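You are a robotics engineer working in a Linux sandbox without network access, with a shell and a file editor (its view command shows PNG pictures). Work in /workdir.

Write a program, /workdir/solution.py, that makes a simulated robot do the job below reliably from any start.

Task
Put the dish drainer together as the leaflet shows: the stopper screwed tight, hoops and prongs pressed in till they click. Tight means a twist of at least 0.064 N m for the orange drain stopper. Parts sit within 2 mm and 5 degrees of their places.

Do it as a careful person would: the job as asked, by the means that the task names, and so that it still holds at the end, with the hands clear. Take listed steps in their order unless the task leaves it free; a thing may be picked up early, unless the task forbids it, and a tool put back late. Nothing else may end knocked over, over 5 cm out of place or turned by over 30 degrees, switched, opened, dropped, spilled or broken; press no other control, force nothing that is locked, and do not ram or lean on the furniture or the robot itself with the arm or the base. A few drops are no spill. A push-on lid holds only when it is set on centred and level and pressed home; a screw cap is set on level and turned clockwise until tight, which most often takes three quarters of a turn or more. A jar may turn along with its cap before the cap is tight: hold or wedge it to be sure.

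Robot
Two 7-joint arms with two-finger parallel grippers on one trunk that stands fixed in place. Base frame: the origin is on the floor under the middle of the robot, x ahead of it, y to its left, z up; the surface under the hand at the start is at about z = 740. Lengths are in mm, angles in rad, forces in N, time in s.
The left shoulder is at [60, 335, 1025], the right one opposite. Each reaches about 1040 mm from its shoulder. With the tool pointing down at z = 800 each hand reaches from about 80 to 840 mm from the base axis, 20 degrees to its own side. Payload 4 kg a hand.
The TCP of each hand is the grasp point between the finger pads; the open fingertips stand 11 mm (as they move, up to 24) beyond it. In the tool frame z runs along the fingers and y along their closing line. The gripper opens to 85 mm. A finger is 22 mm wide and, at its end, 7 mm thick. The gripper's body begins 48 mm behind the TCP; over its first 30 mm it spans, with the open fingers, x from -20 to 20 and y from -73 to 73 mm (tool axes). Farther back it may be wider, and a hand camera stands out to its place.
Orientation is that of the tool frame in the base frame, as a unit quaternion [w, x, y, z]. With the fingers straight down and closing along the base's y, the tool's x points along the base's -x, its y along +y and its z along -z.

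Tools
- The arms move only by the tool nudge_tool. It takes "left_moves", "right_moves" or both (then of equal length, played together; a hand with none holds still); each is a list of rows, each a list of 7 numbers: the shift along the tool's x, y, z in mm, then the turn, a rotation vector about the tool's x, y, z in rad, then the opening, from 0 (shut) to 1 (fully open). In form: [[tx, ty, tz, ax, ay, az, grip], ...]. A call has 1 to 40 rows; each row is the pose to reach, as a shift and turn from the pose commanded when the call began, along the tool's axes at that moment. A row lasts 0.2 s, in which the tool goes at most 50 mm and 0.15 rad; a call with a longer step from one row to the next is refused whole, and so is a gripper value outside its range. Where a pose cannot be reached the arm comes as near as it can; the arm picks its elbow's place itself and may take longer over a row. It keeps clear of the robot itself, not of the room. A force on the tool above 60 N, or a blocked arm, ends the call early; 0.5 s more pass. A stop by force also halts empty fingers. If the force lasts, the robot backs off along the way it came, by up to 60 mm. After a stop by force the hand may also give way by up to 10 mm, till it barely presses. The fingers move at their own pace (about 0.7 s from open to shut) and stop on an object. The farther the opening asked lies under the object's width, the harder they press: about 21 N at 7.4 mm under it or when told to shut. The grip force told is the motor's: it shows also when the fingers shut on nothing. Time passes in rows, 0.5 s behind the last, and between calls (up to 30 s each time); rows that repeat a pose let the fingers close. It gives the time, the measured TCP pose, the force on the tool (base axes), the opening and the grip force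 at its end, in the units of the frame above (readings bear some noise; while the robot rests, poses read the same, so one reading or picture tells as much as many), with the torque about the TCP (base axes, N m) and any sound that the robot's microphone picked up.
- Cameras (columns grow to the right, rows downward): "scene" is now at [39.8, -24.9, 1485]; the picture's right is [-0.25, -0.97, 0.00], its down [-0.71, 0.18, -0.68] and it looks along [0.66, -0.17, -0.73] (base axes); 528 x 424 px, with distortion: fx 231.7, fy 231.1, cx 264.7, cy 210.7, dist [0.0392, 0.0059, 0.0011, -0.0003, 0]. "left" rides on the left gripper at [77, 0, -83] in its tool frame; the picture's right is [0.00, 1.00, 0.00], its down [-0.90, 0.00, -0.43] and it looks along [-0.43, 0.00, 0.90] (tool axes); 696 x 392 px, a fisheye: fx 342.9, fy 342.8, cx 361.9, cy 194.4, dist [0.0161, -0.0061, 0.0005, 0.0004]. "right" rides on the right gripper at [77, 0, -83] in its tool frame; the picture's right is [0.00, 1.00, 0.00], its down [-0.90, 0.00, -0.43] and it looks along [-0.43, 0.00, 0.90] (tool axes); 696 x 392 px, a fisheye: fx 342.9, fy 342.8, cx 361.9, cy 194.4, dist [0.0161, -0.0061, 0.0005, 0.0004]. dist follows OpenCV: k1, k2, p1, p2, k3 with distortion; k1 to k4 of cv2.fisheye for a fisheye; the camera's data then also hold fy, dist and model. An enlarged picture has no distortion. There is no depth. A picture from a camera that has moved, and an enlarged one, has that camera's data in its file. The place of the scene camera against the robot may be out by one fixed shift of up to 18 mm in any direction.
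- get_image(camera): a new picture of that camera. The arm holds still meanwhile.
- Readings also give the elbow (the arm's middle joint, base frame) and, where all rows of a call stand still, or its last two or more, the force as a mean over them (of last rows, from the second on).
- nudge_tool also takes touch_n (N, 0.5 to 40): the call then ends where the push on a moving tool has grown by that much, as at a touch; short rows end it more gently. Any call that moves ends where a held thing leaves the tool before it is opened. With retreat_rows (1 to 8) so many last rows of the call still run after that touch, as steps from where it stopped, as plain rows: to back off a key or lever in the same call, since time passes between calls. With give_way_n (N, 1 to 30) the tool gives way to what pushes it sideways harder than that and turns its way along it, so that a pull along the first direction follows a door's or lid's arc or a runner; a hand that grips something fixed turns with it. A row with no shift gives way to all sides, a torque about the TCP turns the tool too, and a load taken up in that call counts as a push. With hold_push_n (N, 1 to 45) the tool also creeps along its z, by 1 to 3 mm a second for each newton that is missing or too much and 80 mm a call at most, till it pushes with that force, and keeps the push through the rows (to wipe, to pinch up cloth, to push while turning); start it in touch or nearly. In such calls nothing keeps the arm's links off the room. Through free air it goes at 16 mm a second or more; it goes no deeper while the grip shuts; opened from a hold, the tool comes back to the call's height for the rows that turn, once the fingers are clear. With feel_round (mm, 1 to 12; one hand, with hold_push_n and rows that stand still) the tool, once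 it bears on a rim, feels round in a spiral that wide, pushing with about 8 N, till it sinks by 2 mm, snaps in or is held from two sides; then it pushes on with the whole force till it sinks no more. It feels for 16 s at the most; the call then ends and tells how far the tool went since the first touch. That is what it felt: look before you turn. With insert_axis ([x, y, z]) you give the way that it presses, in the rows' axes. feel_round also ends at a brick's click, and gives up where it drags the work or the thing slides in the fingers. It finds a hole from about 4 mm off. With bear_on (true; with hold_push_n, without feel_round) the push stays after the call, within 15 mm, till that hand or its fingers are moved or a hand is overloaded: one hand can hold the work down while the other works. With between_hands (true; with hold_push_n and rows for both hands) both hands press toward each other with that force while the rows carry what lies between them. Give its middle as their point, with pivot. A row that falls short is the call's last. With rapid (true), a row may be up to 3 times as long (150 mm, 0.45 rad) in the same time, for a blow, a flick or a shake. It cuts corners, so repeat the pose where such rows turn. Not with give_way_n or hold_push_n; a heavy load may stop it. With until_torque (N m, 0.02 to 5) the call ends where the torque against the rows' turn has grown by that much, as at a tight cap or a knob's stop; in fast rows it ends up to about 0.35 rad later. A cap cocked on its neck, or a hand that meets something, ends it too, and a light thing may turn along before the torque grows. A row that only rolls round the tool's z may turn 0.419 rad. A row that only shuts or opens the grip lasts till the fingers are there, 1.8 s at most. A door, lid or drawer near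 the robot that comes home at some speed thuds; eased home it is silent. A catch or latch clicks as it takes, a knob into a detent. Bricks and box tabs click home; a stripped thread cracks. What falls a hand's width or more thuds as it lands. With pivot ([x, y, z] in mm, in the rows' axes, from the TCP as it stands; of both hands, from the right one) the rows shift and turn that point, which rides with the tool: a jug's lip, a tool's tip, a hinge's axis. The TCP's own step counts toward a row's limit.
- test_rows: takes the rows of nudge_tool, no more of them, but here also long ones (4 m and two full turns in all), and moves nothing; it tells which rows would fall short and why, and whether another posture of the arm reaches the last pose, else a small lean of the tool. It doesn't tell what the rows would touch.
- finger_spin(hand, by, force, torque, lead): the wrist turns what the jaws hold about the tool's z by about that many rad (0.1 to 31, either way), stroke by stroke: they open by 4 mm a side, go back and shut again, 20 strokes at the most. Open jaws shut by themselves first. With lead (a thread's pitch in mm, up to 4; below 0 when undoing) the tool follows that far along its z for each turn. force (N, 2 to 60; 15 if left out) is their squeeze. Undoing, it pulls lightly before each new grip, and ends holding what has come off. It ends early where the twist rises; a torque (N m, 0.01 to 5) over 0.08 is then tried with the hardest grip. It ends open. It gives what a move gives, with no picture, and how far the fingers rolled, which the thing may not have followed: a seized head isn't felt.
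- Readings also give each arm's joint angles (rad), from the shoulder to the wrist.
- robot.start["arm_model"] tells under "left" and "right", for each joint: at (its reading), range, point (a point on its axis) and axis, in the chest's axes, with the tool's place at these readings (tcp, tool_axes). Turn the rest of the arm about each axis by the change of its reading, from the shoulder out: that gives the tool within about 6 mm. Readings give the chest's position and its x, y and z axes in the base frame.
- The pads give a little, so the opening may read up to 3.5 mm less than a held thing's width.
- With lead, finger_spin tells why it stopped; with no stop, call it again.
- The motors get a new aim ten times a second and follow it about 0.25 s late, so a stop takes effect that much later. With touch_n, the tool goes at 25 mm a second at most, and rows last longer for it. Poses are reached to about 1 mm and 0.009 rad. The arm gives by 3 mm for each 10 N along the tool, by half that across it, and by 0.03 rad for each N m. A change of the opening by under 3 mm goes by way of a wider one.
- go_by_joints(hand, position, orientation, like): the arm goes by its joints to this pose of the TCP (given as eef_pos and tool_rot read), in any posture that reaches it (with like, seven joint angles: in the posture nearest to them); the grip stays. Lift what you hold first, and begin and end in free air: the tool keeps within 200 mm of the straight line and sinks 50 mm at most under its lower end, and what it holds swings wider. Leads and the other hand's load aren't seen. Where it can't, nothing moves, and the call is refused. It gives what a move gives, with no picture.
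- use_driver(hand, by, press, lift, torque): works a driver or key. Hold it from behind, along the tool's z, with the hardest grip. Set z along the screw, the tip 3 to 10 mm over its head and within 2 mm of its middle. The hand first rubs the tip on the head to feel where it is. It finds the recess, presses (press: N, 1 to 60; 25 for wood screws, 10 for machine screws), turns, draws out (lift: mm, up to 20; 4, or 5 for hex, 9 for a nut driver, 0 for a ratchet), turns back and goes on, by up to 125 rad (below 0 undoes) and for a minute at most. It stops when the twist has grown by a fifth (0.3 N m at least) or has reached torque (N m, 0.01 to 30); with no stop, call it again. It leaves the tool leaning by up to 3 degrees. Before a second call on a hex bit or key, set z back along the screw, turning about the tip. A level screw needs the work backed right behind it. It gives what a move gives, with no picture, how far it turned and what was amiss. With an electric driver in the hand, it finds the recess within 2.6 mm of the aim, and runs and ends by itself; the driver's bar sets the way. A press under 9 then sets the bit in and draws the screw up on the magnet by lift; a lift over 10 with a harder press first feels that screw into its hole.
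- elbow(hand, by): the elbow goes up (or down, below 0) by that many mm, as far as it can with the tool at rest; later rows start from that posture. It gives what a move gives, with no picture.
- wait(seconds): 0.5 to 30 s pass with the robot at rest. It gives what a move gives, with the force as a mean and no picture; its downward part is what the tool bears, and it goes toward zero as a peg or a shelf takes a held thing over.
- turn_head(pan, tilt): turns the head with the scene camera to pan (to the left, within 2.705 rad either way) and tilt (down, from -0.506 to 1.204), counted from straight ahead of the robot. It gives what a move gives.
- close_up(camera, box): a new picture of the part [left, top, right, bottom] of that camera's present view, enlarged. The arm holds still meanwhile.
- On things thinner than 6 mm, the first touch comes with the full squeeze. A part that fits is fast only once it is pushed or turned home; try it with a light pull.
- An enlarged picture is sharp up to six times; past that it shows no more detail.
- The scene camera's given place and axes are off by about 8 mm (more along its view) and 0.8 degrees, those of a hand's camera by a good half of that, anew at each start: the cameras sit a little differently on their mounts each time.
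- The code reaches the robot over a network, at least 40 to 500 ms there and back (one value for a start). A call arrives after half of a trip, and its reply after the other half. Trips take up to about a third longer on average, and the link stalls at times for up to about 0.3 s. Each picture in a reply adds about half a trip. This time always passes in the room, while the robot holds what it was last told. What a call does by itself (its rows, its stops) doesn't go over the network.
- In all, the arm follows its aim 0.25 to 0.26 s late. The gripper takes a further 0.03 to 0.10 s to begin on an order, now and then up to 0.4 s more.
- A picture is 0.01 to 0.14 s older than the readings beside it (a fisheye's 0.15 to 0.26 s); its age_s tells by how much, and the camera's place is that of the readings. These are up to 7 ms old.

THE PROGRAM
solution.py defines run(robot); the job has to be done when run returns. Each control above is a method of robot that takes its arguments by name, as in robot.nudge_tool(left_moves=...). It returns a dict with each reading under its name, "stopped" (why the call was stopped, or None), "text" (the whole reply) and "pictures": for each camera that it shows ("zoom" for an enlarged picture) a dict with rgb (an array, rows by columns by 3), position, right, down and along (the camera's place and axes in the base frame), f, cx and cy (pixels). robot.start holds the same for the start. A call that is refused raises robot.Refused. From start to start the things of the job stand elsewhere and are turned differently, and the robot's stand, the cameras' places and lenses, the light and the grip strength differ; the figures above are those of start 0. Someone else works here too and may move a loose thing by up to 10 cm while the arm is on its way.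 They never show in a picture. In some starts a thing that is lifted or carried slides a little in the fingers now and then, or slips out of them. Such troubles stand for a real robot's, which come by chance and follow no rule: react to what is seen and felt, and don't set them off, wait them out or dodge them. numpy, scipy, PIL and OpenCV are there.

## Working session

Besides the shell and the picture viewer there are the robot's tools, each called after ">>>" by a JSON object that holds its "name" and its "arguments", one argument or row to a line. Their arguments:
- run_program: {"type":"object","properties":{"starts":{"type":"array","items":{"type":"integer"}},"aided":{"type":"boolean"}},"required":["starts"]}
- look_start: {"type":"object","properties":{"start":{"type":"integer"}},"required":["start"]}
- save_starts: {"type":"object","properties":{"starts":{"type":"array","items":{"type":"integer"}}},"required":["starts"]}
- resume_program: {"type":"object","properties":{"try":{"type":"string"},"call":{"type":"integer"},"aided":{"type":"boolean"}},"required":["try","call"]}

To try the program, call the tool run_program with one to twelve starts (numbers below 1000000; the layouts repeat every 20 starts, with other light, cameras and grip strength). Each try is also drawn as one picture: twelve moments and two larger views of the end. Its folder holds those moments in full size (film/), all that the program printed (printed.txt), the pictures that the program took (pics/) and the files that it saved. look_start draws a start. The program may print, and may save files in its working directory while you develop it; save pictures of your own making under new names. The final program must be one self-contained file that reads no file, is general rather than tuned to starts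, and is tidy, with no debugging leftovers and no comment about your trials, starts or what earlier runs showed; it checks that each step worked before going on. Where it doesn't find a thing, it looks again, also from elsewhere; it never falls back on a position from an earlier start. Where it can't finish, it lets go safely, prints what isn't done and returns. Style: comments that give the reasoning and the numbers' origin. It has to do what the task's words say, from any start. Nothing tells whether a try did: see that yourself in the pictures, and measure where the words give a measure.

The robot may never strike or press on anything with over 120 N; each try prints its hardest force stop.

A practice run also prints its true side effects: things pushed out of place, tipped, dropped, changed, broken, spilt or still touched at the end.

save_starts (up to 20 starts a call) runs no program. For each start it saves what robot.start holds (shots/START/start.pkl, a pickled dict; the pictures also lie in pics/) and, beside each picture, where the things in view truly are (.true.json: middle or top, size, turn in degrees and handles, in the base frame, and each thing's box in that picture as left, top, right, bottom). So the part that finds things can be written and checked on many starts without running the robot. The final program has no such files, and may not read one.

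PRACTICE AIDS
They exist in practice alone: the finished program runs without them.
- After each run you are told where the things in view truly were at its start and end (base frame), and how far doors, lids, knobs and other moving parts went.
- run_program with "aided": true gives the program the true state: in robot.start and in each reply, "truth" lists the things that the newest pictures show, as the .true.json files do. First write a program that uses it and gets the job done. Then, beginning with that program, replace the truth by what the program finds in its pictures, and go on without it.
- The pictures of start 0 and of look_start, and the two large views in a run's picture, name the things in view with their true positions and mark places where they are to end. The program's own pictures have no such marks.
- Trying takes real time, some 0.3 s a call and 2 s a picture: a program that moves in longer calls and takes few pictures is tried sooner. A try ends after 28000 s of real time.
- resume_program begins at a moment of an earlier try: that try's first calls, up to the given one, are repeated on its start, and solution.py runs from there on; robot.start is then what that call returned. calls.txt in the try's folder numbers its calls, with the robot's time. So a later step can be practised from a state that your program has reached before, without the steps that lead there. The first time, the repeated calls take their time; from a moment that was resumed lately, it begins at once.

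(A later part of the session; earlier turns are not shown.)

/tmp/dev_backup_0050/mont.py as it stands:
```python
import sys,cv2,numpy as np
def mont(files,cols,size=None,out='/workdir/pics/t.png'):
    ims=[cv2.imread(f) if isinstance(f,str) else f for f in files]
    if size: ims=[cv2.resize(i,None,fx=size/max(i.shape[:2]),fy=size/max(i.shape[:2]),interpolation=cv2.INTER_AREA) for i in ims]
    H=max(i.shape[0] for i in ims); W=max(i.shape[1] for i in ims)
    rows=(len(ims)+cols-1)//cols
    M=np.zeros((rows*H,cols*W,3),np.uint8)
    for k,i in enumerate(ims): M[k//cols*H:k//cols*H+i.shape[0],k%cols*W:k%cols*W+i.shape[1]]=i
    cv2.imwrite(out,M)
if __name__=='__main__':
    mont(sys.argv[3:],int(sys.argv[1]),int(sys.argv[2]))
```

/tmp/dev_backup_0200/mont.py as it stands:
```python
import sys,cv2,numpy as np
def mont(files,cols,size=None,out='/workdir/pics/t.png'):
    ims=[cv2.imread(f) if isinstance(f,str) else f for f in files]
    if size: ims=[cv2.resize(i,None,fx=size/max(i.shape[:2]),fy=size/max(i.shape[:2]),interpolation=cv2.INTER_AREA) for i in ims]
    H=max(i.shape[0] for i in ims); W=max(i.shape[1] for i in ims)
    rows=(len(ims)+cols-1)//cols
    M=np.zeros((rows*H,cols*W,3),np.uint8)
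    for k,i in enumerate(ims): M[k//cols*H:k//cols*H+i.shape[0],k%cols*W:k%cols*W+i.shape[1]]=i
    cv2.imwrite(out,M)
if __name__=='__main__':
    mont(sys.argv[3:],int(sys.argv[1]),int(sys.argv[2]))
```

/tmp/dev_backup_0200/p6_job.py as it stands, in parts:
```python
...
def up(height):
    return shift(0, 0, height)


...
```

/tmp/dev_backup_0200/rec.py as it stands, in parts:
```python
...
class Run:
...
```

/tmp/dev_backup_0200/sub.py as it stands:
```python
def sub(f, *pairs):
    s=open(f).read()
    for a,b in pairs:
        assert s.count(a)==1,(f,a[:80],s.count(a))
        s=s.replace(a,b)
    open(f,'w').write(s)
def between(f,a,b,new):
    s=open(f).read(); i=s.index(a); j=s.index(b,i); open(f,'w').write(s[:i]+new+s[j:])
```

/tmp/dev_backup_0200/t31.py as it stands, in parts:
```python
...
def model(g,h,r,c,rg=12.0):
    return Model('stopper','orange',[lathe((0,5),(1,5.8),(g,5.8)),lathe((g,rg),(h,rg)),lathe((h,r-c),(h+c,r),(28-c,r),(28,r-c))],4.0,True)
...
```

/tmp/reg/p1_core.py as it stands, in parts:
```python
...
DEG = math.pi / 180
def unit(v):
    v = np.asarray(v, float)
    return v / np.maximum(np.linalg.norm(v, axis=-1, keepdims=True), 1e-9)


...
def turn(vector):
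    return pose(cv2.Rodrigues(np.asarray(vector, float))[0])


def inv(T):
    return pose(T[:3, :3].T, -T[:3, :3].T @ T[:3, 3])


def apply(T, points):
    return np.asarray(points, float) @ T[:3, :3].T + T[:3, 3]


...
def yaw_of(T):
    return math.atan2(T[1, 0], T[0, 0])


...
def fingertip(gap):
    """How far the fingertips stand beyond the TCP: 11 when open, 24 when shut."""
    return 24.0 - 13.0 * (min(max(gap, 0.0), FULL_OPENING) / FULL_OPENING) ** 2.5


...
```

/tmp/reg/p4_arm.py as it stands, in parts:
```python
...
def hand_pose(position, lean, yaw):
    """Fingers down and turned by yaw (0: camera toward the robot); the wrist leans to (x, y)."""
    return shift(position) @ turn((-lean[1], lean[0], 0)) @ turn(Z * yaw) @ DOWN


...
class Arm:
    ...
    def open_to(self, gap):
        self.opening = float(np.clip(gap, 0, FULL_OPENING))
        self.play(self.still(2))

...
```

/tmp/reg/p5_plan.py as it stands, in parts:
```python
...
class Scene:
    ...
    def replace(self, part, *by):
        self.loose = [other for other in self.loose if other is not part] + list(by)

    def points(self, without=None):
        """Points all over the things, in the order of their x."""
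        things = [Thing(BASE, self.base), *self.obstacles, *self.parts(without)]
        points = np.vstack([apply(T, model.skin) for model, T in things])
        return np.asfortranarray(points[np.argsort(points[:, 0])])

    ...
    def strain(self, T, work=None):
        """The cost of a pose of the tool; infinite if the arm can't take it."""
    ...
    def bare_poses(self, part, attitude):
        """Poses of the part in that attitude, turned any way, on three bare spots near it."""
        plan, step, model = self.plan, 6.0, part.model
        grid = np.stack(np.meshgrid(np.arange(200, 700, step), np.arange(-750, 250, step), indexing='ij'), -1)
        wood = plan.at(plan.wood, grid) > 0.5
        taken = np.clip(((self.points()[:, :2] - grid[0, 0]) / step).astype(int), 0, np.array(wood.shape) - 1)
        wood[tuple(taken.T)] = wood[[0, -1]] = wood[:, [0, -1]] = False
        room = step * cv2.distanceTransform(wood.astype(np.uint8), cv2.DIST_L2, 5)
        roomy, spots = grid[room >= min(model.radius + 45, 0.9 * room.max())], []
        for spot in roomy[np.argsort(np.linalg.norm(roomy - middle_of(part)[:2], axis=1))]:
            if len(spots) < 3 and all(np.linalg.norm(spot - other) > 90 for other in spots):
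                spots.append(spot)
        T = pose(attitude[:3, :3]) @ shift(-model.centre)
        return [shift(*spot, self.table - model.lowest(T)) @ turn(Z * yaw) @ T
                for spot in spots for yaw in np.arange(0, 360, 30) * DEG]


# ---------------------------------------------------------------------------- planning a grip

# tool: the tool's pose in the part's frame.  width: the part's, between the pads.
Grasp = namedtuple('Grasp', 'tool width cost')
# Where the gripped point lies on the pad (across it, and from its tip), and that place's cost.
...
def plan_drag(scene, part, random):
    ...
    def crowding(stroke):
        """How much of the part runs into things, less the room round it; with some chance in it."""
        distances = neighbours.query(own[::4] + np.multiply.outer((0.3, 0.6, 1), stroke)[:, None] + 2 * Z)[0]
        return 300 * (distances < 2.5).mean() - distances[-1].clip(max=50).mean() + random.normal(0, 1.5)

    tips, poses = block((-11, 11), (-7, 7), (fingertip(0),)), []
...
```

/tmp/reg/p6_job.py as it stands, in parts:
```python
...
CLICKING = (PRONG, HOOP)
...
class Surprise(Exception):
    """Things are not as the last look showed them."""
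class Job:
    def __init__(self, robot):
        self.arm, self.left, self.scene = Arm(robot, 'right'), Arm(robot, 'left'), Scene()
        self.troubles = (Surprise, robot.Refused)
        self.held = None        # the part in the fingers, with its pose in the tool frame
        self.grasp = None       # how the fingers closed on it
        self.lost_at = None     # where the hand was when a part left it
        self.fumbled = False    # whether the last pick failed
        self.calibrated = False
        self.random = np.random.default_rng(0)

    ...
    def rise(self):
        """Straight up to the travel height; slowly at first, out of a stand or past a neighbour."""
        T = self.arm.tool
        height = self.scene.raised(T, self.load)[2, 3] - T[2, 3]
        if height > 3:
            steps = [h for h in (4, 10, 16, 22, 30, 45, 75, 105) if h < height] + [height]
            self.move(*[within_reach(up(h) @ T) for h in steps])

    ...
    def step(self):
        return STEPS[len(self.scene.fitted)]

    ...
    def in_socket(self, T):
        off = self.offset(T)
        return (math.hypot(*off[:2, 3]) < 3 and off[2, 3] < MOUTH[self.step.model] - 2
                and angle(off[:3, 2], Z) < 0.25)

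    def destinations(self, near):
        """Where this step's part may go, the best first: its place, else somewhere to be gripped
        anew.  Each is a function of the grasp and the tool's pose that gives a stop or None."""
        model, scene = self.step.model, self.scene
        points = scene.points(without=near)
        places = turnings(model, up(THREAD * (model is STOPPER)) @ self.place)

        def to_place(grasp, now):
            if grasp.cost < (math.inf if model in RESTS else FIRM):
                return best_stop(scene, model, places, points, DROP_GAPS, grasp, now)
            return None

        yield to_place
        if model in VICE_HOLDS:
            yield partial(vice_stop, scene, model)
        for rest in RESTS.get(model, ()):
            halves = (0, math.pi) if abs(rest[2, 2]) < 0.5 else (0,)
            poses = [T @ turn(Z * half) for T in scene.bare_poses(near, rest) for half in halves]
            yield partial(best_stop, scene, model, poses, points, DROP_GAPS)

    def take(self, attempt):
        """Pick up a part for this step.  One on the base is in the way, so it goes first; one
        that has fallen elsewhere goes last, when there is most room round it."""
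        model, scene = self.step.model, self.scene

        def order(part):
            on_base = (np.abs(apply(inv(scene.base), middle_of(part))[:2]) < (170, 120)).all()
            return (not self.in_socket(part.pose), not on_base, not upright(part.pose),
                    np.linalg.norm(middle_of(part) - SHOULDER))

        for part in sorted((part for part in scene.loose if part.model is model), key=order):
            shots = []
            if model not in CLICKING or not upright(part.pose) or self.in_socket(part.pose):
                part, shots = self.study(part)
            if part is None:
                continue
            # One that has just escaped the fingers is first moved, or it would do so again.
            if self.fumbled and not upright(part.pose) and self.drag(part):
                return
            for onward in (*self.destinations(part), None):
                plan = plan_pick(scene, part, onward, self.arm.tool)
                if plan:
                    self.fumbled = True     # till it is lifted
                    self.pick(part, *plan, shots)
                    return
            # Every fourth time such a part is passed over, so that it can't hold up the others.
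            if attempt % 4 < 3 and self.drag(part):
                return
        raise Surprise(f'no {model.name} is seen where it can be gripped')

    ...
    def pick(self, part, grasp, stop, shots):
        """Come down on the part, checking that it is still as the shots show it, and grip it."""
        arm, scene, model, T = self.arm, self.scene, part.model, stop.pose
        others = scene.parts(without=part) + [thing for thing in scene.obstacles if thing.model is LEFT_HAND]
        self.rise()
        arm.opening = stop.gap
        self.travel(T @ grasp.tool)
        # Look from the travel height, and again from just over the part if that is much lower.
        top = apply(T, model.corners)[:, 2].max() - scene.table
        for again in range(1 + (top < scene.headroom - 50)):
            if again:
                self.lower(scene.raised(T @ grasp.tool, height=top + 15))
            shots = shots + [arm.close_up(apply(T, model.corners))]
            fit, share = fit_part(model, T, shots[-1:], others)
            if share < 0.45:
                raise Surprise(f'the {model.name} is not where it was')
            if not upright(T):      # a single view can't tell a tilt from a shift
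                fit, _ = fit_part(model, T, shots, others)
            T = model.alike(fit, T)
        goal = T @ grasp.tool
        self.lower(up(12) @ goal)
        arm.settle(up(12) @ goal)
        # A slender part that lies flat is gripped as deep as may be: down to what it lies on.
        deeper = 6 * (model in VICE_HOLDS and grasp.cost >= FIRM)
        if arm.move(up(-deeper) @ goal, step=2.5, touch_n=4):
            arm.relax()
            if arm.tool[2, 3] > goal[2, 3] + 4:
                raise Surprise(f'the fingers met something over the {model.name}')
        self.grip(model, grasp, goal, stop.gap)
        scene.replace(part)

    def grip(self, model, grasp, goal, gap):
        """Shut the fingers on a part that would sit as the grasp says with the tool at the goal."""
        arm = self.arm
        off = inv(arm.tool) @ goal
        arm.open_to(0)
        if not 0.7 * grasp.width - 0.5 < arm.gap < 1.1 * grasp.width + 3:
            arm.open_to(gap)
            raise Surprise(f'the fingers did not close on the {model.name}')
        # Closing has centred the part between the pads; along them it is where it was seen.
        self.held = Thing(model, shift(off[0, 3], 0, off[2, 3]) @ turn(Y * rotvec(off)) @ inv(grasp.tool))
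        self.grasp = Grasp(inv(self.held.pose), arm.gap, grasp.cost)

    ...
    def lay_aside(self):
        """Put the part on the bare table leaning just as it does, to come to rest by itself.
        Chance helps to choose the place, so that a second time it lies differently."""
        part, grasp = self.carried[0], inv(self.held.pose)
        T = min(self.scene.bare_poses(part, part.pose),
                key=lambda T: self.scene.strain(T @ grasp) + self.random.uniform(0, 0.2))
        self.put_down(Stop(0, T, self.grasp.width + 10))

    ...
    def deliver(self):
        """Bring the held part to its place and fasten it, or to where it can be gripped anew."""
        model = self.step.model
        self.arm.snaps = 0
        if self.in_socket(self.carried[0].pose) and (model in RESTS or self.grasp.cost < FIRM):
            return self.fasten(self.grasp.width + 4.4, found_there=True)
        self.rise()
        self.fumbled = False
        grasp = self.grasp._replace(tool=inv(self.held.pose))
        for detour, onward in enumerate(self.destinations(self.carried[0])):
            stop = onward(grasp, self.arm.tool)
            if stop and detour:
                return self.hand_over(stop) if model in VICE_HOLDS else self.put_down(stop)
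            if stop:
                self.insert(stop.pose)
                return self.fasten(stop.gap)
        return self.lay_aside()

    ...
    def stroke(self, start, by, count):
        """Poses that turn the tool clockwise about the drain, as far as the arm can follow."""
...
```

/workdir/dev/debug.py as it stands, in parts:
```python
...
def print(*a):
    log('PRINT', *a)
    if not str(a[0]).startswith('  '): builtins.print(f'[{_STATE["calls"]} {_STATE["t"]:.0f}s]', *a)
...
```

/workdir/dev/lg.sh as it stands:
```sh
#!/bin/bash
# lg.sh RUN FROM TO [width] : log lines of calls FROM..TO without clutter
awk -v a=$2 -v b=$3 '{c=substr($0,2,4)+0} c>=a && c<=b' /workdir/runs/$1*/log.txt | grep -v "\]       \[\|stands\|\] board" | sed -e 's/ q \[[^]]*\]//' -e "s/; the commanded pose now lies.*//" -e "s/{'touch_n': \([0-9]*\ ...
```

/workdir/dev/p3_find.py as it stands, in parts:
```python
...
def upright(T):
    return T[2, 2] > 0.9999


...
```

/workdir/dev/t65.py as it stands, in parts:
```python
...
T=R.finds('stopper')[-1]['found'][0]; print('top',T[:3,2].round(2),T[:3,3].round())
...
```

```bash
cd /workdir/dev; cat > e1.py <<'E'
from sub import *
sub('p6_job.py',
("""        self.fumbled = False    # whether the last pick failed
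""","""        self.fumbled = False    # whether the last pick failed
        self.deliveries = 0     # how often the part has been brought to its place since it was picked
"""),
# study after a fumble
("""            if model not in CLICKING or not upright(part.pose) or self.in_socket(part.pose):
""","""            if model not in CLICKING or not upright(part.pose) or self.in_socket(part.pose) or self.fumbled:
"""),
("""        top = apply(T, model.corners)[:, 2].max() - scene.table
        for again in""","""        # One that wasn't studied must fit better: a hoop shifted along its bar still gets 0.6.
        top, least = apply(T, model.corners)[:, 2].max() - scene.table, 0.45 if shots else 0.66
        for again in"""),
("""            if share < 0.45:
                raise Surprise(f'the {model.name} is not where it was')""",
"""            if share < least:
                raise Surprise(f'the {model.name} is not where it was')"""),
("""        self.grip(model, grasp, goal, stop.gap)
        scene.replace(part)
""","""        self.grip(model, grasp, goal, stop.gap)
        scene.replace(part)
        self.deliveries = 0
"""),
("""        model = self.step.model
        self.arm.snaps = 0
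        if self.in_socket(""","""        model = self.step.model
        self.arm.snaps = 0
        self.deliveries += 1
        if self.deliveries > 2:     # it may not sit in the fingers as it seems to
            self.rise()
            return self.lay_aside()
        if self.in_socket("""),
)
E
python3 e1.py; grep -n "self.arm.gap < 0.5\|open_to(0)\|, 0)\b" p6_job.py | head -30; ./lg.sh 020_start85 150 330 | cut -c1-200 | grep -v "  fit\|^$" | head -70
```

```text
49:        if self.held and self.arm.gap < 0.5 * self.grasp.width:
351:        arm.open_to(0)
401:            left.open_to(0)
[ 150 279.2] elbow 0 {'hand': 'right', 'by': 200} R [340.4, -603.4, 965.8] tilt 15.2 yaw 81.8 F [0.2, 0.8, -0.3] gap 2.5 
[ 151 280.3] nudge 2 R [339.3, -606.5, 964.6] tilt 15.1 yaw 81.7 F [0.4, 0.1, 0.0] gap 2.5 
[ 152 283.5] nudge 10 R [337.3, -608.4, 964.3] tilt 28.7 yaw 81.9 F [0.6, 0.2, 0.7] gap 0.0 stopped in row 10: the held thing left the tool ['heard: thud']
[ 152 283.5] PRINT Looking again: the divider has left the fingers.
[ 152 283.5] == look_again divider
[ 152 283.5] == survey divider
[ 152 283.5] == find_base divider
[ 153 288.7] nudge 23 R [440.5, -172.5, 947.5] tilt 11.4 yaw -160.9 F [-0.5, -0.3, -0.4] gap 84.8 
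[ 156 289.8] fit base pics [155, 156] q 0.59 moved 0.9 [408.6, -185.0, 751.1] tilt 0.0 yaw 178.5 | err [-0.4, 1.0, 0.1] true tilt 0 yaw 179.0
[ 156 289.8] fit base pics [155, 156] q 0.96 moved 0.4 [408.2, -185.1, 750.8] tilt 0.0 yaw 178.5 | err [-0.8, 0.9, -0.2] true tilt 0 yaw 179.0
[ 156 289.8] fit base pics [155, 156] q 0.09 moved 4.1 [408.1, -183.1, 750.3] tilt 0.0 yaw -2.2 | err [-0.9, 2.9, -0.7] true tilt 0 yaw 179.0
[ 157 293.5] nudge 13 R [438.6, -267.3, 1010.8] tilt 14.3 yaw 108.6 F [-0.2, 0.4, 0.9] gap 84.8 
[ 160 297.4] nudge 9 R [416.0, -543.8, 1010.7] tilt 14.6 yaw 67.1 F [0.5, 0.0, 0.3] gap 84.8 
[ 163 300.6] nudge 6 R [315.7, -622.9, 1023.8] tilt 2.6 yaw 40.5 F [-0.1, -0.1, 0.4] gap 84.8 
[ 166 303.3] nudge 4 R [296.3, -577.5, 1024.4] tilt 5.9 yaw 38.9 F [-0.3, -0.2, -0.6] gap 84.8 
[ 169 307.6] nudge 12 R [264.0, -481.3, 998.5] tilt 23.3 yaw 79.0 F [1.0, 0.1, 0.0] gap 84.8 
[ 172 313.1] nudge 18 R [390.2, 112.9, 1012.3] tilt 14.3 yaw 147.8 F [0.5, -0.5, 0.2] gap 84.8 
[ 175 318.7] nudge 18 R [318.0, 195.0, 1022.9] tilt 5.6 yaw -91.9 F [-0.7, 1.0, 0.7] gap 84.8 
[ 176 320.3] elbow 0 {'hand': 'right', 'by': 200} R [317.9, 194.9, 1022.7] tilt 5.6 yaw -92.0 F [0.5, -0.7, -0.2] gap 84.8 
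[ 177 321.3] nudge 2 R [322.5, 200.1, 1021.2] tilt 5.6 yaw -92.0 F [-0.6, 0.9, -0.1] gap 84.8 
[ 180 325.5] nudge 11 R [465.6, -121.8, 1014.1] tilt 14.7 yaw -130.6 F [-0.1, -0.2, 0.4] gap 84.8 
[ 183 329.2] nudge 9 R [320.0, -327.1, 1013.3] tilt 14.0 yaw -160.8 F [-0.4, 0.1, 0.4] gap 84.8 
[ 186 332.8] nudge 8 R [531.7, -459.0, 1014.3] tilt 14.5 yaw -172.8 F [0.0, 0.4, -0.6] gap 84.8 
[ 189 336.2] nudge 7 R [419.8, -632.8, 1010.4] tilt 14.5 yaw 160.8 F [0.5, 0.3, 0.1] gap 84.8 
[ 192 338.8] nudge 3 R [358.7, -595.1, 1011.6] tilt 14.2 yaw 159.6 F [-0.2, -0.4, 0.4] gap 84.8 
[ 195 344.3] nudge 18 R [362.6, -525.8, 1011.1] tilt 15.1 yaw -78.5 F [0.3, 0.8, -0.3] gap 84.8 
[ 198 347.6] nudge 7 R [339.3, -481.6, 1006.8] tilt 18.4 yaw -103.5 F [0.1, 0.3, 0.1] gap 84.8 
[ 201 351.4] nudge 9 R [439.6, -398.5, 1018.2] tilt 11.3 yaw -52.5 F [0.2, -0.2, 0.1] gap 84.8 
[ 204 355.4] nudge 10 R [282.7, -237.3, 994.3] tilt 24.0 yaw -63.2 F [-0.1, 0.5, 0.1] gap 84.8 
[ 207 359.1] nudge 9 R [323.8, -127.6, 1008.8] tilt 18.1 yaw -10.6 F [-0.3, -0.3, 0.2] gap 84.8 
[ 208 360.1] elbow 0 {'hand': 'right', 'by': 200} R [323.8, -127.9, 1008.8] tilt 18.0 yaw -10.7 F [0.1, -0.2, 0.3] gap 84.8 
[ 209 361.1] nudge 2 R [326.3, -128.3, 1006.8] tilt 17.9 yaw -10.5 F [0.6, -0.7, -0.5] gap 84.8 
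[ 212 364.8] nudge 9 R [241.6, 111.6, 1013.2] tilt 14.4 yaw 28.5 F [0.1, 0.7, -0.8] gap 84.8 
[ 213 366.1] elbow 0 {'hand': 'right', 'by': 200} R [241.6, 111.1, 1013.3] tilt 14.5 yaw 28.4 F [-0.2, -0.2, 0.3] gap 84.8 
[ 214 367.1] nudge 2 R [245.0, 115.3, 1012.8] tilt 14.5 yaw 28.4 F [0.0, -0.9, -0.6] gap 84.8 
[ 216 368.2] find stopper 1 of 1 pics [206, 211, 216] 5.7s rss 422
[ 216 368.2] find divider 1 of 1 pics [206, 211, 216] 4.8s rss 422
[ 216 368.2] == take divider
[ 216 368.2] == study divider
[ 217 391.4] nudge 24 R [392.3, -671.8, 897.1] tilt 25.8 yaw -111.0 F [0.0, 0.3, 0.0] gap 84.8 
[ 220 396.7] nudge 17 R [418.5, -721.1, 893.3] tilt 23.0 yaw 151.6 F [0.7, 0.1, 0.3] gap 84.8 
[ 221 398.4] elbow 0 {'hand': 'right', 'by': 200} R [418.5, -721.2, 893.0] tilt 23.0 yaw 151.6 F [0.3, 0.0, 0.1] gap 84.8 
[ 222 399.4] nudge 2 R [418.4, -723.2, 895.9] tilt 23.0 yaw 151.6 F [0.9, 0.2, 0.9] gap 84.8 
[ 225 407.1] nudge 29 R [317.1, -731.8, 892.9] tilt 25.7 yaw 8.8 F [-0.9, -0.5, -0.9] gap 84.8 
[ 226 408.4] elbow 0 {'hand': 'right', 'by': 200} R [317.0, -732.1, 893.0] tilt 25.7 yaw 8.8 F [0.2, -0.1, 0.8] gap 84.8 
[ 227 409.4] nudge 2 R [315.1, -727.9, 894.5] tilt 25.7 yaw 8.4 F [-0.4, 0.3, 0.9] gap 84.8 
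[ 229 410.5] find divider 1 of 1 pics [219, 224, 229] 1.7s rss 422
[ 229 410.5] == drag divider
[ 229 410.5] plan drag divider [371.0, -721.1, 741.0] tilt 90.0 yaw -6.9 2.6s ('[374.6, -708.5, 766.7] tilt 3.0 yaw -108.0', [24.0, -14.0, 0.0])
[ 230 420.1] nudge 22 R [354.9, -715.7, 894.1] tilt 10.0 yaw 171.4 F [0.4, -0.3, -0.1] gap 0.0 
[ 231 423.1] nudge 12 R [375.0, -707.9, 892.2] tilt 2.9 yaw -108.0 F [0.1, 0.2, -0.5] gap 0.0 
[ 232 428.6] nudge 6 t8 R [373.1, -708.9, 778.5] tilt 2.9 yaw -108.0 F [0.2, -1.5, 0.5] gap 0.0 
[ 233 429.6] nudge 2 t8 R [374.2, -709.1, 776.1] tilt 3.0 yaw -108.1 F [0.0, 0.2, -0.1] gap 0.0 
[ 234 431.9] nudge 11 t2 R [373.4, -709.4, 766.7] tilt 2.9 yaw -108.1 F [0.1, -0.3, 0.0] gap 0.0 stopped in row 8: TOUCH
[ 235 435.5] nudge 15 {'hold_push_n': 3} R [397.7, -722.4, 766.7] tilt 2.9 yaw -108.1 F [-0.5, 0.6, 2.8] gap 0.0 
[ 236 438.2] nudge 10 R [395.1, -721.9, 890.9] tilt 2.9 yaw -108.1 F [1.0, 0.4, -0.8] gap 0.0 
[ 236 438.2] == take divider
[ 236 438.2] == study divider
[ 237 441.4] nudge 13 R [392.1, -669.8, 893.3] tilt 26.0 yaw -110.7 F [0.4, 0.6, -0.2] gap 85.0 
[ 240 446.8] nudge 17 R [420.3, -725.0, 896.7] tilt 23.0 yaw 151.9 F [1.0, -0.6, 0.3] gap 85.0 
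[ 243 454.5] nudge 29 R [317.9, -730.1, 894.4] tilt 26.0 yaw 8.5 F [0.6, -0.2, -0.1] gap 85.0 
[ 245 455.6] find divider 1 of 1 pics [239, 242, 245] 1.5s rss 422
[ 245 455.6] plan divider [392.3, -732.4, 740.9] tilt 90.0 yaw 173.2 to_place 0.2s None
[ 245 455.6] plan divider [392.3, -732.4, 740.9] tilt 90.0 yaw 173.2 vice_stop 0.2s grasp [0.0, 22.8, 52.0] tilt 90 cost 2.70 pick 0.28 gap 57.6
[ 246 462.8] nudge 22 R [364.8, -735.3, 891.2] tilt 8.9 yaw 174.1 F [-1.0, -0.3, 0.0] gap 58.1 
[ 247 466.0] nudge 13 R [390.7, -741.0, 892.8] tilt 1.0 yaw -96.9 F [0.5, -0.7, 0.2] gap 58.1 
[ 249 467.1] fit divider pics [249] q 1.00 moved 0.9 [392.2, -732.5, 740.3] tilt 90.0 yaw -6.8 | err [-0.8, 0.5, -0.7] true tilt 90 yaw 173.0
[ 249 467.1] fit divider pics [239, 242, 245, 249] q 0.97 moved 0.3 [392.2, -732.4, 741.0] tilt 90.0 yaw -6.8 | err [-0.8, 0.6, -0.0] true tilt 90 yaw 173.0
[ 250 472.6] nudge 6 t8 R [391.3, -741.0, 781.3] tilt 0.8 yaw -96.9 F [-0.6, 0.2, -0.1] gap 58.1 
[ 252 473.8] fit divider pics [252] q 1.00 moved 1.0 [392.7, -732.8, 740.5] tilt 90.0 yaw -6.8 | err [-0.3, 0.2, -0.5] true tilt 90 yaw 173.0
```

```bash
cd /workdir/dev; ./lg.sh 020_start85 252 1000 | cut -c1-190 | grep -B6 -A1 "PRINT" | head -50; echo; ./lg.sh 020_start83 160 600 | cut -c1-190 | grep -A14 "plan divider.*vice_stop.*grasp" | head -40
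```

```text
[ 252 473.8] fit divider pics [239, 242, 245, 249, 252] q 0.90 moved 0.1 [392.3, -732.5, 740.9] tilt 90.1 yaw -6.9 | err [-0.7, 0.5, -0.1] true tilt 90 yaw 173.0
[ 253 475.2] nudge 2 t8 R [392.7, -740.9, 775.4] tilt 0.4 yaw -96.9 F [-1.5, 0.2, -0.6] gap 58.1 
[ 254 477.6] nudge 9 t4 R [392.7, -741.6, 759.2] tilt 0.2 yaw -96.9 F [-0.2, -0.3, 1.9] gap 58.1 
[ 255 479.3] nudge 2 R [393.6, -742.1, 762.5] tilt 0.4 yaw -96.6 F [-0.1, 0.2, 8.7] gap 41.7 
[ 255 479.3] == deliver divider
[ 256 480.8] nudge 10 R [392.8, -741.0, 775.5] tilt 0.4 yaw -96.6 F [-0.1, -1.2, 1.3] gap 0.0 stopped in row 5: the held thing left the tool 
[ 256 480.8] PRINT Looking again: the divider has left the fingers.
[ 256 480.8] == look_again divider
--
[ 403 724.3] fit divider pics [390, 393, 396, 400, 403] q 0.91 moved 0.7 [410.6, -752.0, 740.7] tilt 90.4 yaw -5.8 | err [-0.4, -0.0, -0.3] true tilt 90 yaw 174.0
[ 404 725.7] nudge 2 t8 R [409.8, -758.9, 775.1] tilt 0.1 yaw -95.7 F [-0.1, 0.5, -0.4] gap 58.4 
[ 405 726.7] nudge 2 t8 R [409.7, -760.7, 775.5] tilt 0.7 yaw -95.7 F [0.3, 0.3, 0.2] gap 58.4 
[ 406 729.2] nudge 9 t4 R [410.6, -760.5, 759.3] tilt 0.2 yaw -95.6 F [0.3, -0.3, 1.2] gap 58.4 
[ 407 731.1] nudge 2 R [410.7, -762.1, 766.2] tilt 0.5 yaw -95.8 F [-0.8, 0.6, 12.9] gap 0.0 
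[ 408 733.4] nudge 2 R [410.4, -761.4, 765.6] tilt 0.5 yaw -95.8 F [0.8, 0.7, 0.3] gap 57.9 
[ 408 733.4] PRINT Looking again: the fingers did not close on the divider.
[ 408 733.4] == look_again divider
--
[ 553 985.4] nudge 2 t8 R [421.9, -751.9, 774.9] tilt 0.3 yaw -95.8 F [0.4, -0.5, 0.1] gap 58.2 
[ 554 986.4] nudge 2 t8 R [421.9, -750.5, 774.9] tilt 0.3 yaw -95.3 F [1.1, 0.3, 0.2] gap 58.2 
[ 555 989.0] nudge 8 t4 R [420.3, -749.5, 759.1] tilt 0.2 yaw -95.7 F [0.3, 0.3, 1.2] gap 58.2 stopped in row 8: TOUCH
[ 556 990.6] nudge 2 R [420.8, -750.3, 762.4] tilt 0.3 yaw -95.7 F [-1.4, 1.1, 5.2] gap 41.9 
[ 556 990.6] == deliver divider
[ 557 993.9] nudge 10 R [422.7, -749.6, 888.0] tilt 0.2 yaw -95.7 F [-0.3, -0.6, -0.1] gap 0.0 stopped in row 10: the held thing left the tool ['heard: thud']
[ 557 993.9] PRINT Looking again: the divider has left the fingers.
[ 557 993.9] == look_again divider
--
[ 704 1239.2] fit divider pics [704] q 1.00 moved 0.9 [348.5, -733.1, 740.5] tilt 89.8 yaw -15.8 | err [-0.5, 0.9, -0.5] true tilt 90 yaw -16.0
[ 704 1239.2] fit divider pics [690, 693, 696, 701, 704] q 0.94 moved 0.3 [348.3, -733.3, 740.7] tilt 90.4 yaw -15.8 | err [-0.7, 0.7, -0.3] true tilt 90 yaw -16.0
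[ 705 1240.5] nudge 2 t8 R [346.5, -741.7, 775.5] tilt 0.6 yaw -105.5 F [-0.2, 0.5, 0.2] gap 58.4 
[ 706 1242.9] nudge 9 t4 R [346.7, -741.8, 759.4] tilt 0.5 yaw -106.0 F [-1.0, 0.9, 2.3] gap 58.4 
[ 707 1244.7] nudge 2 R [347.6, -743.6, 765.9] tilt 0.3 yaw -105.7 F [-0.8, 0.2, 13.3] gap 0.0 
[ 708 1247.2] nudge 2 R [347.5, -743.7, 766.0] tilt 0.1 yaw -105.7 F [-0.2, -0.1, 0.4] gap 57.5 
[ 708 1247.2] PRINT Looking again: the fingers did not close on the divider.
[ 708 1247.2] == look_again divider
--
[ 855 1497.0] fit divider pics [855] q 1.00 moved 1.1 [328.5, -745.5, 740.3] tilt 90.1 yaw -15.7 | err [-0.5, 0.5, -0.7] true tilt 90 yaw -16.0
[ 855 1497.0] fit divider pics [842, 845, 848, 852, 855] q 0.94 moved 0.5 [328.6, -745.4, 740.9] tilt 90.2 yaw -15.7 | err [-0.4, 0.6, -0.1] true tilt 90 yaw -16.0
[ 856 1498.3] nudge 2 t8 R [328.5, -753.7, 775.1] tilt 1.4 yaw -105.4 F [-1.3, 0.7, 0.5] gap 58.4 
[ 857 1500.7] nudge 8 t4 R [328.1, -753.3, 760.0] tilt 1.4 yaw -105.8 F [-1.1, -0.3, -0.3] gap 58.4 stopped in row 8: TOUCH
[ 858 1502.1] nudge 2 R [331.0, -755.0, 765.9] tilt 0.8 yaw -105.7 F [2.3, -0.8, 10.5] gap 0.0 
[ 859 1504.2] nudge 2 R [330.6, -755.1, 765.7] tilt 0.8 yaw -105.7 F [-0.1, 1.0, -0.2] gap 58.1 
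[ 859 1504.2] PRINT Looking again: the fingers did not close on the divider.
[ 859 1504.2] Traceback (most recent call last):

[ 313 602.6] plan divider [533.5, -549.1, 748.6] tilt 83.4 yaw 144.8 vice_stop 0.2s grasp [0.0, 22.8, 52.0] tilt 90 cost 2.70 pick 0.66 gap 57.6
[ 314 606.9] nudge 6 R [538.3, -546.1, 893.3] tilt 8.0 yaw 54.7 F [-0.2, 0.3, 0.7] gap 58.5 
[ 315 608.3] elbow 0 {'hand': 'right', 'by': 200} R [538.1, -546.5, 893.7] tilt 8.1 yaw 54.5 F [0.0, -0.2, 0.4] gap 58.5 
[ 316 609.5] nudge 2 R [537.3, -545.2, 893.6] tilt 8.1 yaw 54.7 F [0.4, -1.0, -0.3] gap 58.5 
[ 318 610.7] fit divider pics [318] q 1.00 moved 0.7 [533.7, -549.3, 748.3] tilt 83.6 yaw 144.9 | err [0.7, 0.7, 0.3] true tilt 83 yaw 145.0
[ 318 610.7] fit divider pics [303, 308, 313, 318] q 0.91 moved 0.9 [533.7, -549.3, 748.2] tilt 83.5 yaw 145.0 | err [0.7, 0.7, 0.2] true tilt 83 yaw 145.0
[ 319 616.0] nudge 5 t8 R [538.4, -547.1, 795.8] tilt 9.3 yaw 54.6 F [-0.7, 0.0, 1.0] gap 58.5 
[ 321 617.3] fit divider pics [321] q 0.98 moved 0.6 [534.2, -549.1, 748.4] tilt 83.5 yaw 144.9 | err [1.2, 0.9, 0.4] true tilt 83 yaw 145.0
[ 321 617.3] fit divider pics [303, 308, 313, 318, 321] q 0.92 moved 0.3 [533.8, -549.3, 748.1] tilt 83.4 yaw 145.1 | err [0.8, 0.7, 0.1] true tilt 83 yaw 145.0
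[ 322 619.4] nudge 2 t8 R [538.2, -547.2, 784.6] tilt 9.0 yaw 54.8 F [0.6, -0.3, 0.2] gap 58.5 
[ 323 622.0] nudge 9 t4 R [537.0, -546.3, 765.7] tilt 9.1 yaw 54.7 F [0.1, 0.4, 2.1] gap 58.5 
[ 324 623.5] nudge 2 R [537.3, -547.1, 769.0] tilt 9.4 yaw 54.7 F [-1.7, 1.4, 8.2] gap 41.5 
[ 324 623.5] == deliver divider
[ 325 626.3] nudge 10 R [535.8, -546.5, 890.2] tilt 9.4 yaw 54.8 F [0.9, -0.7, 0.0] gap 41.5 
[ 325 626.3] == hand_over divider
```

```bash
cd /workdir/dev; export OMP_NUM_THREADS=1 OPENBLAS_NUM_THREADS=1; cat > e2.py <<'E'
from sub import *
sub('p6_job.py',
("""        if self.held and self.arm.gap < 0.5 * self.grasp.width:
""","""        if self.held and self.arm.gap < (self.grasp.width + self.arm.opening) / 2:
"""),
("""        off = inv(arm.tool) @ goal
        arm.open_to(0)
        if not 0.7 * grasp.width - 0.5 < arm.gap < 1.1 * grasp.width + 3:
""","""        off, points = inv(arm.tool) @ goal, apply(inv(grasp.tool), model.skin)
        # A hard squeeze shoots out what only the very tips of the pads can reach; 3 mm give 8 N.
        shallow = points[abs(points[:, 0]) < 11, 2].min() > fingertip(grasp.width) - 4
        arm.open_to(shallow * (grasp.width - 3))
        if not 0.7 * grasp.width + 0.3 * arm.opening - 0.5 < arm.gap < 1.1 * grasp.width + 3:
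"""),
("""            poses = [T @ turn(Z * half) for T in scene.bare_poses(near, rest) for half in halves]
""","""            poses = [T @ turn(Z * half) for T in scene.bare_poses(near, rest) for half in halves if scene.handy(T)]
"""),
)
sub('p5_plan.py',
("""                for spot in spots for yaw in np.arange(0, 360, 30) * DEG]
""","""                for spot in spots for yaw in np.arange(0, 360, 30) * DEG]

    def handy(self, T):
        \"\"\"Whether the hand can lean halfway toward the top of a part that lies at T, as it must to stand it up.\"\"\"
        top = T[:2, 2]
        return abs(T[2, 2]) > 0.5 or self.strain(hand_pose(T[:3, 3], 0.8 * top, math.atan2(top[1], top[0]))) < 0.8
"""),
("""        \"\"\"How much of the part runs into things, less the room round it; with some chance in it.\"\"\"
        distances = neighbours.query(own[::4] + np.multiply.outer((0.3, 0.6, 1), stroke)[:, None] + 2 * Z)[0]
        return 300 * (distances < 2.5).mean() - distances[-1].clip(max=50).mean() + random.normal(0, 1.5)
""","""        \"\"\"How much of the part runs into things, less the room round it.  A little counts for the
        way to the middle of the arm's reach, and so does chance.\"\"\"
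        distances = neighbours.query(own[::4] + np.multiply.outer((0.3, 0.6, 1), stroke)[:, None] + 2 * Z)[0]
        return (300 * (distances < 2.5).mean() - distances[-1].clip(max=50).mean()
                - 0.15 * stroke[:2] @ unit((450, -300) - own[:, :2].mean(0)) + random.normal(0, 1.5))
"""),
)
E
python3 e2.py; time python3 t65.py; tail -n +17 /tmp/reg_new.txt
```

```text
top [-0.01 -1.    0.  ] [ 595. -353.  752.]
stopper [1. 0. 0.] ['place']
stopper [0.7 0.7 0. ] ['place']
stopper [0. 1. 0.] ['place']
stopper [-0.7  0.7  0. ] ['place']
stopper [-1.  0.  0.] [(2, [0.0, 1.0, 0.0], [536.0, -632.0]), 'place']
stopper [-0.7 -0.7  0. ] [(2, [0.9, 0.5, 0.0], [428.0, -625.0]), 'place']
stopper [-0. -1.  0.] [(2, [0.9, 0.5, 0.0], [428.0, -625.0]), 'place']
stopper [ 0.7 -0.7  0. ] [(2, [0.9, 0.5, 0.0], [428.0, -625.0]), 'place']
holder [1. 0. 0.] [(2, [0.0, 1.0, 0.0], [596.0, -660.0]), 'place']
holder [0.7 0.7 0. ] [(2, [-1.0, 0.0, 0.0], [632.0, -624.0]), 'place']
holder [0. 1. 0.] [(2, [-0.5, 0.9, 0.0], [614.0, -655.0]), 'place']
holder [-0.7  0.7  0. ] [(2, [-1.0, 0.0, 0.0], [632.0, -624.0]), 'place']
holder [-1.  0.  0.] [(2, [-1.0, 0.0, 0.0], [632.0, -624.0]), 'place']
holder [-0.7 -0.7  0. ] [(2, [-1.0, 0.0, 0.0], [632.0, -624.0]), 'place']
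holder [-0. -1.  0.] [(2, [-1.0, 0.0, 0.0], [632.0, -624.0]), 'place']
holder [ 0.7 -0.7  0. ] [(2, [0.0, 1.0, 0.0], [596.0, -660.0]), 'place']
014_36:62 b2 | divi 1/1 1.8mm 0d 0.57/0.26 32s
014_37:58 b2 | divi 1/1 2.3mm 0d 0.46/0.29 29s
014_38:62 b2 | divi 1/1 3.6mm 1d 0.73/0.41 30s
014_39:58 b2 | **divi 1/1 5.4mm 0d  22s
015_40:554 b2 | divi 1/1 3.3mm 0d 0.76/0.42 23s
015_41:456 b2 | hoop 3/3 3.3mm 1d 0.76/0.84 29s
015_42:252 b2 | **stop 0/1 0.0mm 0d  19s
015_43:261 b2 | **stop 1/1 2.7mm 10d 0.57/0.23 23s
015_45:173 b2 | divi 1/1 0.9mm 0d 0.61/0.28 34s
015_48:559 b2 23s
015_52:843 b2 | divi 1/1 2.8mm 0d 0.60/0.32 43s
015_58:140 b2 | **stop 1/1 1.9mm 7d 0.40/0.71 30s
real	1m24.068s
user	0m56.551s
sys	0m0.407s
```

```bash
cd /workdir/dev; export OMP_NUM_THREADS=1 OPENBLAS_NUM_THREADS=1; ./lg.sh 014_start30 60 70 | cut -c1-150 | grep -v nudge | head -30; echo; ./lg.sh 015_start42 245 270 | cut -c1-170 | grep -v nudge | head -20; grep -n "PRINT" ../runs/015_start42/log.txt | cut -c1-150 | head
```

```text
[ 64 81.9] find prong 0 of 4 pics [10, 13, 16, 19, 22, 25, 28, 33, 36, 39, 42, 45, 48, 55, 58, 61, 64] 0.0s
[ 64 81.9] find divider 0 of 1 pics [10, 13, 16, 19, 22, 25, 28, 33, 36, 39, 42, 45, 48, 55, 58, 61, 64] 0.0s
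[ 64 81.9] find stopper 0 of 1 pics [10, 13, 16, 19, 22, 25, 28, 33, 36, 39, 42, 45, 48, 55, 58, 61, 64] 0.0s
[ 64 81.9] find holder 0 of 1 pics [10, 13, 16, 19, 22, 25, 28, 33, 36, 39, 42, 45, 48, 55, 58, 61, 64] 0.0s
[ 64 81.9] find hoop 0 of 6 pics [10, 13, 16, 19, 22, 25, 28, 33, 36, 39, 42, 45, 48, 55, 58, 61, 64] 0.0s
[ 64 81.9] END

[ 249 446.5] elbow 0 {'hand': 'right', 'by': 200} [367.5, 104.2, 1013.4] tilt 14.2 yaw -12.8 F [0.1, 0.2, -0.6] gap 85.0 
[ 252 448.6] find prong 4 of 4 pics [208, 213, 218, 221, 224, 227, 230, 233, 236, 239, 244, 247, 252] 0.8s
[ 252 448.6] find hoop 6 of 6 pics [208, 213, 218, 221, 224, 227, 230, 233, 236, 239, 244, 247, 252] 1.1s
[ 252 448.6] find divider 1 of 1 pics [208, 213, 218, 221, 224, 227, 230, 233, 236, 239, 244, 247, 252] 0.7s
[ 252 448.6] find stopper 0 of 1 pics [208, 213, 218, 221, 224, 227, 230, 233, 236, 239, 244, 247, 252] 2.7s
[ 252 448.6] find holder 1 of 1 pics [208, 213, 218, 221, 224, 227, 230, 233, 236, 239, 244, 247, 252] 5.8s
[ 252 448.6] == take stopper
[ 252 448.6] PRINT Looking again: no stopper is seen where it can be gripped.
[ 252 448.6] == look_again
[ 252 448.6] == survey
[ 252 448.6] == find_base
[ 261 476.2] fit base pics [261] q 0.78 moved 2.7 [503.9, -231.8, 748.4] tilt 0.0 yaw 147.8 | err [-0.1, 0.2, -2.6] true tilt 0 yaw 148.0
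[ 261 476.2] fit base pics [261] q 0.90 moved 3.0 [502.4, -232.2, 750.3] tilt 0.0 yaw 147.7 | err [-1.6, -0.2, -0.7] true tilt 0 yaw 148.0
[ 261 476.2] fit base pics [261] q 0.08 moved 2.1 [504.8, -230.3, 748.4] tilt 0.0 yaw -32.1 | err [0.8, 1.7, -2.6] true tilt 0 yaw 148.0
[ 263 483.0] elbow 0 {'hand': 'right', 'by': 200} [344.3, -482.9, 1011.9] tilt 14.0 yaw 69.0 F [0.2, -0.2, 0.6] gap 85.0 
[ 268 490.5] elbow 0 {'hand': 'right', 'by': 200} [290.9, -639.1, 1013.0] tilt 14.5 yaw 18.1 F [-0.7, -0.2, 0.9] gap 85.0 
122:[ 113  209.7] PRINT    stroke 2.84 [ 503.4 -161.5  787.6] False -0.01
124:[ 114  213.7] PRINT    stroke 2.16 [ 501.7 -164.2  786.9] False -0.01
136:[ 131  244.9] PRINT    stroke 2.83 [ 502.9 -165.   785.2] False -0.013
138:[ 132  248.6] PRINT    stroke 2.03 [ 497.  -167.   784.4] False -0.013
150:[ 149  279.9] PRINT    stroke 2.84 [ 497.6 -167.6  785.1] False 0.017
152:[ 150  283.9] PRINT    stroke 2.16 [ 492.8 -168.9  784.2] False 0.017
164:[ 167  315.5] PRINT    stroke 2.83 [ 494.7 -170.1  783.3] False 0.008
166:[ 168  318.0] PRINT    stroke 0.99 [ 491.7 -172.6  782.7] True 0.008
167:[ 174  325.6] PRINT    twist -0.032
169:[ 181  334.4] PRINT    slow 0.01 True -0.008
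```

```bash
cd /workdir/dev; awk 'length>120{print FILENAME": "FNR": "length}' p[0-9]_*.py; python3 -m pyflakes --version 2>/dev/null; sleep 540; tail -n +29 /tmp/reg_new.txt
```

```text
p3_find.py: 143: 121
p3_find.py: 152: 122
016_60:132 b2 | hoop 6/6 2.4mm 0d 0.88/0.86 39s
016_61:138 b2 | divi 1/1 1.5mm 0d 0.68/0.36 | hoop 6/6 1.8mm 2d 0.78/0.57 45s
017_62:144 b2 | **pron 4/4 4.7mm 0d 0.76/0.47 26s
017_62:247 b2 | **pron 3/3 4.7mm 0d 0.64/0.63 | hoop 6/6 3.1mm 1d 0.88/0.92 37s
017_62:367 b2 | **stop 0/1 0.0mm 0d  | pron 3/3 3.4mm 0d 0.62/0.60 | hoop 5/5 3.1mm 0d 0.87/0.87 35s
017_63:216 b2 | divi 1/1 0.8mm 0d 0.93/0.97 23s
017_63:299 b2 | divi 1/1 0.8mm 0d 0.91/0.93 20s
017_63:424 b2 | divi 1/1 0.8mm 0d 0.86/0.97 29s
017_78:513 b2 | divi 1/1 1.7mm 0d 0.65/0.40 | hoop 2/2 1.9mm 0d 0.75/0.50 31s
018_66:154 b2 | pron 4/4 1.3mm 1d 0.83/0.66 | divi 1/1 1.5mm 0d 0.67/0.34 39s
018_66:237 b2 | pron 4/4 1.3mm 1d 0.77/0.67 35s
018_66:350 b2 | pron 4/4 1.1mm 0d 0.86/0.66 | **divi 1/1 4.4mm 0d  46s
018_67:153 b2 | **divi 1/1 4.8mm 0d  | hoop 6/6 3.3mm 1d 0.89/0.95 32s
018_67:299 b2 | pron 4/4 1.5mm 0d 0.84/0.83 33s
018_67:380 b2 | pron 4/4 1.4mm 1d 0.84/0.79 | divi 1/1 0.6mm 0d 0.45/0.32 37s
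018_69:214 b2 | divi 1/1 2.0mm 0d 0.68/0.62 20s
018_69:309 b2 | **stop 1/1 10.7mm 176d 0.81/0.84 | divi 1/1 1.3mm 1d 0.98/0.55 22s
018_69:413 b2 | divi 1/1 0.8mm 0d 0.92/0.57 29s
018_70:144 b2 | divi 1/1 1.4mm 0d 0.63/0.34 | **hoop 6/6 4.2mm 0d 0.81/0.66 38s
018_70:225 b2 | divi 1/1 1.2mm 0d 0.77/0.35 | **hoop 6/6 4.1mm 1d 0.83/0.75 40s
018_70:381 b2 | divi 1/1 1.6mm 0d 0.58/0.36 | **hoop 5/5 4.7mm 0d 0.91/0.88 40s
018_71:156 b2 | pron 4/4 1.2mm 0d 0.81/0.97 32s
018_71:321 b2 | pron 3/3 1.4mm 0d 0.80/0.90 34s
018_71:483 b2 | **stop 0/1 0.0mm 0d  24s
multiprocessing.pool.RemoteTraceback: 
"""
Traceback (most recent call last):
  File "/workdir/dev/t45.py", line 38, in one
    c=apply(f.pose,model.centre); t=min(tr,key=lambda t:np.linalg.norm(c-t['centre']))
                                    ~~~^^^^^^^^^^^^^^^^^^^^^^^^^^^^^^^^^^^^^^^^^^^^^^^
ValueError: min() iterable argument is empty
"""

The above exception was the direct cause of the following exception:

Traceback (most recent call last):
  File "/workdir/dev/t45.py", line 54, in <module>
    for l in p.imap(one,jobs): print(l,flush=True)
             ~~~~~~^^^^^^^^^^
ValueError: min() iterable argument is empty
```

```bash
cd /workdir/dev; export OMP_NUM_THREADS=1 OPENBLAS_NUM_THREADS=1; for a in "017_start62 367" "018_start71 483" "018_start69 309"; do set -- $a; echo $a; ./lg.sh $1 $2 $2 | cut -c1-140 | grep -A1 "stopper" | head -6; done; timeout 560 python3 t45.py 020_start66:154:302:453 020_start67:153:302 020_start69:220:313:464 020_start70:150:254:411 020_start81:146:316 020_start82:154:332 020_start83:165:300 020_start85:216:373:518 020_start87:166 020_start88:230
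```

```text
017_start62 367
[ 367 688.7] find stopper 0 of 1 pics [361, 364, 367] 5.8s rss 479
[ 367 688.7] find prong 1 of 1 pics [361, 364, 367] 6.3s rss 479
--
[ 367 688.7] == take stopper
[ 367 688.7] PRINT Looking again: no stopper is seen where it can be gripped.
[ 367 688.7] == look_again stopper
018_start71 483
[ 483 835.1] find stopper 0 of 1 pics [475, 478, 483] 4.3s rss 467
[ 483 835.1] == take stopper
[ 483 835.1] PRINT Looking again: no stopper is seen where it can be gripped.
[ 483 835.1] == look_again stopper
[ 483 835.1] == survey stopper
[ 483 835.1] == find_base stopper
018_start69 309
[ 309 505.5] find stopper 1 of 1 pics [301, 304, 309] 6.4s rss 488
[ 309 505.5] find divider 0 of 1 pics [301, 304, 309] 5.2s rss 488
020_66:154 b2 | pron 4/4 1.8mm 0d 0.82/0.67 30s
020_66:302 b2 | pron 4/4 1.8mm 0d 0.92/0.66 41s
020_66:453 b2 | pron 4/4 1.8mm 1d 0.91/0.65 45s
020_67:153 b2 | divi 1/1 1.7mm 0d 0.55/0.32 | hoop 6/6 2.5mm 0d 0.89/0.77 37s
020_67:302 b2 | pron 4/4 1.6mm 1d 0.93/0.76 31s
020_69:220 b2 | divi 1/1 2.3mm 2d 0.83/0.73 19s
020_69:313 b2 | divi 1/1 1.6mm 1d 0.97/0.94 19s
020_69:464 b2 | divi 1/1 2.6mm 1d 0.88/0.90 30s
020_70:150 b2 | divi 1/1 1.0mm 0d 0.64/0.34 | hoop 6/6 4.0mm 1d 0.79/0.63 37s
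020_70:254 b2 | divi 1/1 1.5mm 0d 0.52/0.38 | hoop 5/5 2.9mm 0d 0.89/0.79 0.73/0.69 39s
020_70:411 b2 | divi 1/1 1.5mm 0d 0.71/0.29 | **hoop 5/5 4.5mm 1d 0.83/0.65 0.87/0.51 58s
020_81:146 b2 | pron 4/4 2.1mm 0d 0.76/0.84 36s
020_81:316 b2 | divi 1/1 1.0mm 0d 0.65/0.40 | hoop 6/6 2.0mm 0d 0.90/0.87 40s
020_82:154 b2 | divi 1/1 1.0mm 0d 0.81/0.36 | hoop 6/6 1.9mm 0d 0.89/0.89 37s
020_82:332 b2 | pron 4/4 1.3mm 0d 0.81/0.94 | divi 1/1 0.4mm 0d 0.81/0.39 36s
020_83:165 b2 22s
020_83:300 b2 | divi 1/1 2.4mm 2d 0.67/0.81 24s
020_85:216 b2 | divi 1/1 1.6mm 0d 0.95/0.95 20s
020_85:373 b2 | divi 1/1 1.4mm 0d 0.99/0.92 28s
020_85:518 b2 | divi 1/1 1.5mm 0d 0.92/0.88 29s
020_87:166 b2 | divi 1/1 0.9mm 0d 0.61/0.31 32s
020_88:230 b2 16s
```

```bash
cd /workdir/dev; export OMP_NUM_THREADS=1 OPENBLAS_NUM_THREADS=1; cat > t67.py <<'E'
from rec import *
for n,c in (('017_start62',367),('018_start71',483)):
    R=Run(n); last=None
    for x in R.rec:
        if 'truth' in x:
            for t in x['truth']:
                if 'stopper' in t['name'] and (last is None or np.linalg.norm(np.array(t['centre'])-last)>10):
                    last=np.array(t['centre']); print(n,x['call'],t['centre'],t['tilt'])
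    print([ (x['base'][:3,3].round(),round(yaw_of(x['base'])/DEG)) for x in R.rec if 'base' in x][-1])
E
python3 t67.py; grep PRINT ../runs/017_start62/log.txt | cut -c1-120 | tail -5;  grep PRINT ../runs/018_start71/log.txt | cut -c1-120 | tail -5
```

```text
017_start62 8 [635.0, -513.0, 754.0] 0
017_start62 304 [509.0, -182.0, 759.0] 4
017_start62 459 [504.0, -164.0, 882.0] 4
017_start62 463 [505.0, -163.0, 787.0] 4
017_start62 473 [505.0, -161.0, 766.0] 0
017_start62 510 [514.0, -165.0, 761.0] 0
(array([ 514., -225.,  741.]), 145)
018_start71 7 [237.0, -550.0, 754.0] 0
018_start71 418 [139.0, -996.0, 14.0] 180
(array([ 417., -294.,  740.]), 156)
[  82  169.1] PRINT Looking again: the prong has left the fingers.
[ 183  356.4] PRINT Looking again: the hoop has left the fingers.
[ 301  595.3] PRINT Looking again: the stopper has left the fingers.
[ 367  688.7] PRINT Looking again: no stopper is seen where it can be gripped.
[ 530 1063.4] PRINT Not done: prong, prong, prong, hoop, hoop, hoop, hoop, hoop, holder, divider.
[ 483  835.1] PRINT Looking again: no stopper is seen where it can be gripped.
[ 551  943.5] PRINT Looking again: no stopper is seen where it can be gripped.
[ 659 1087.9] PRINT Looking again: no stopper is seen where it can be gripped.
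[ 763 1243.1] PRINT Looking again: no stopper is seen where it can be gripped.
[ 871 1401.3] PRINT Looking again: no stopper is seen where it can be gripped.
```

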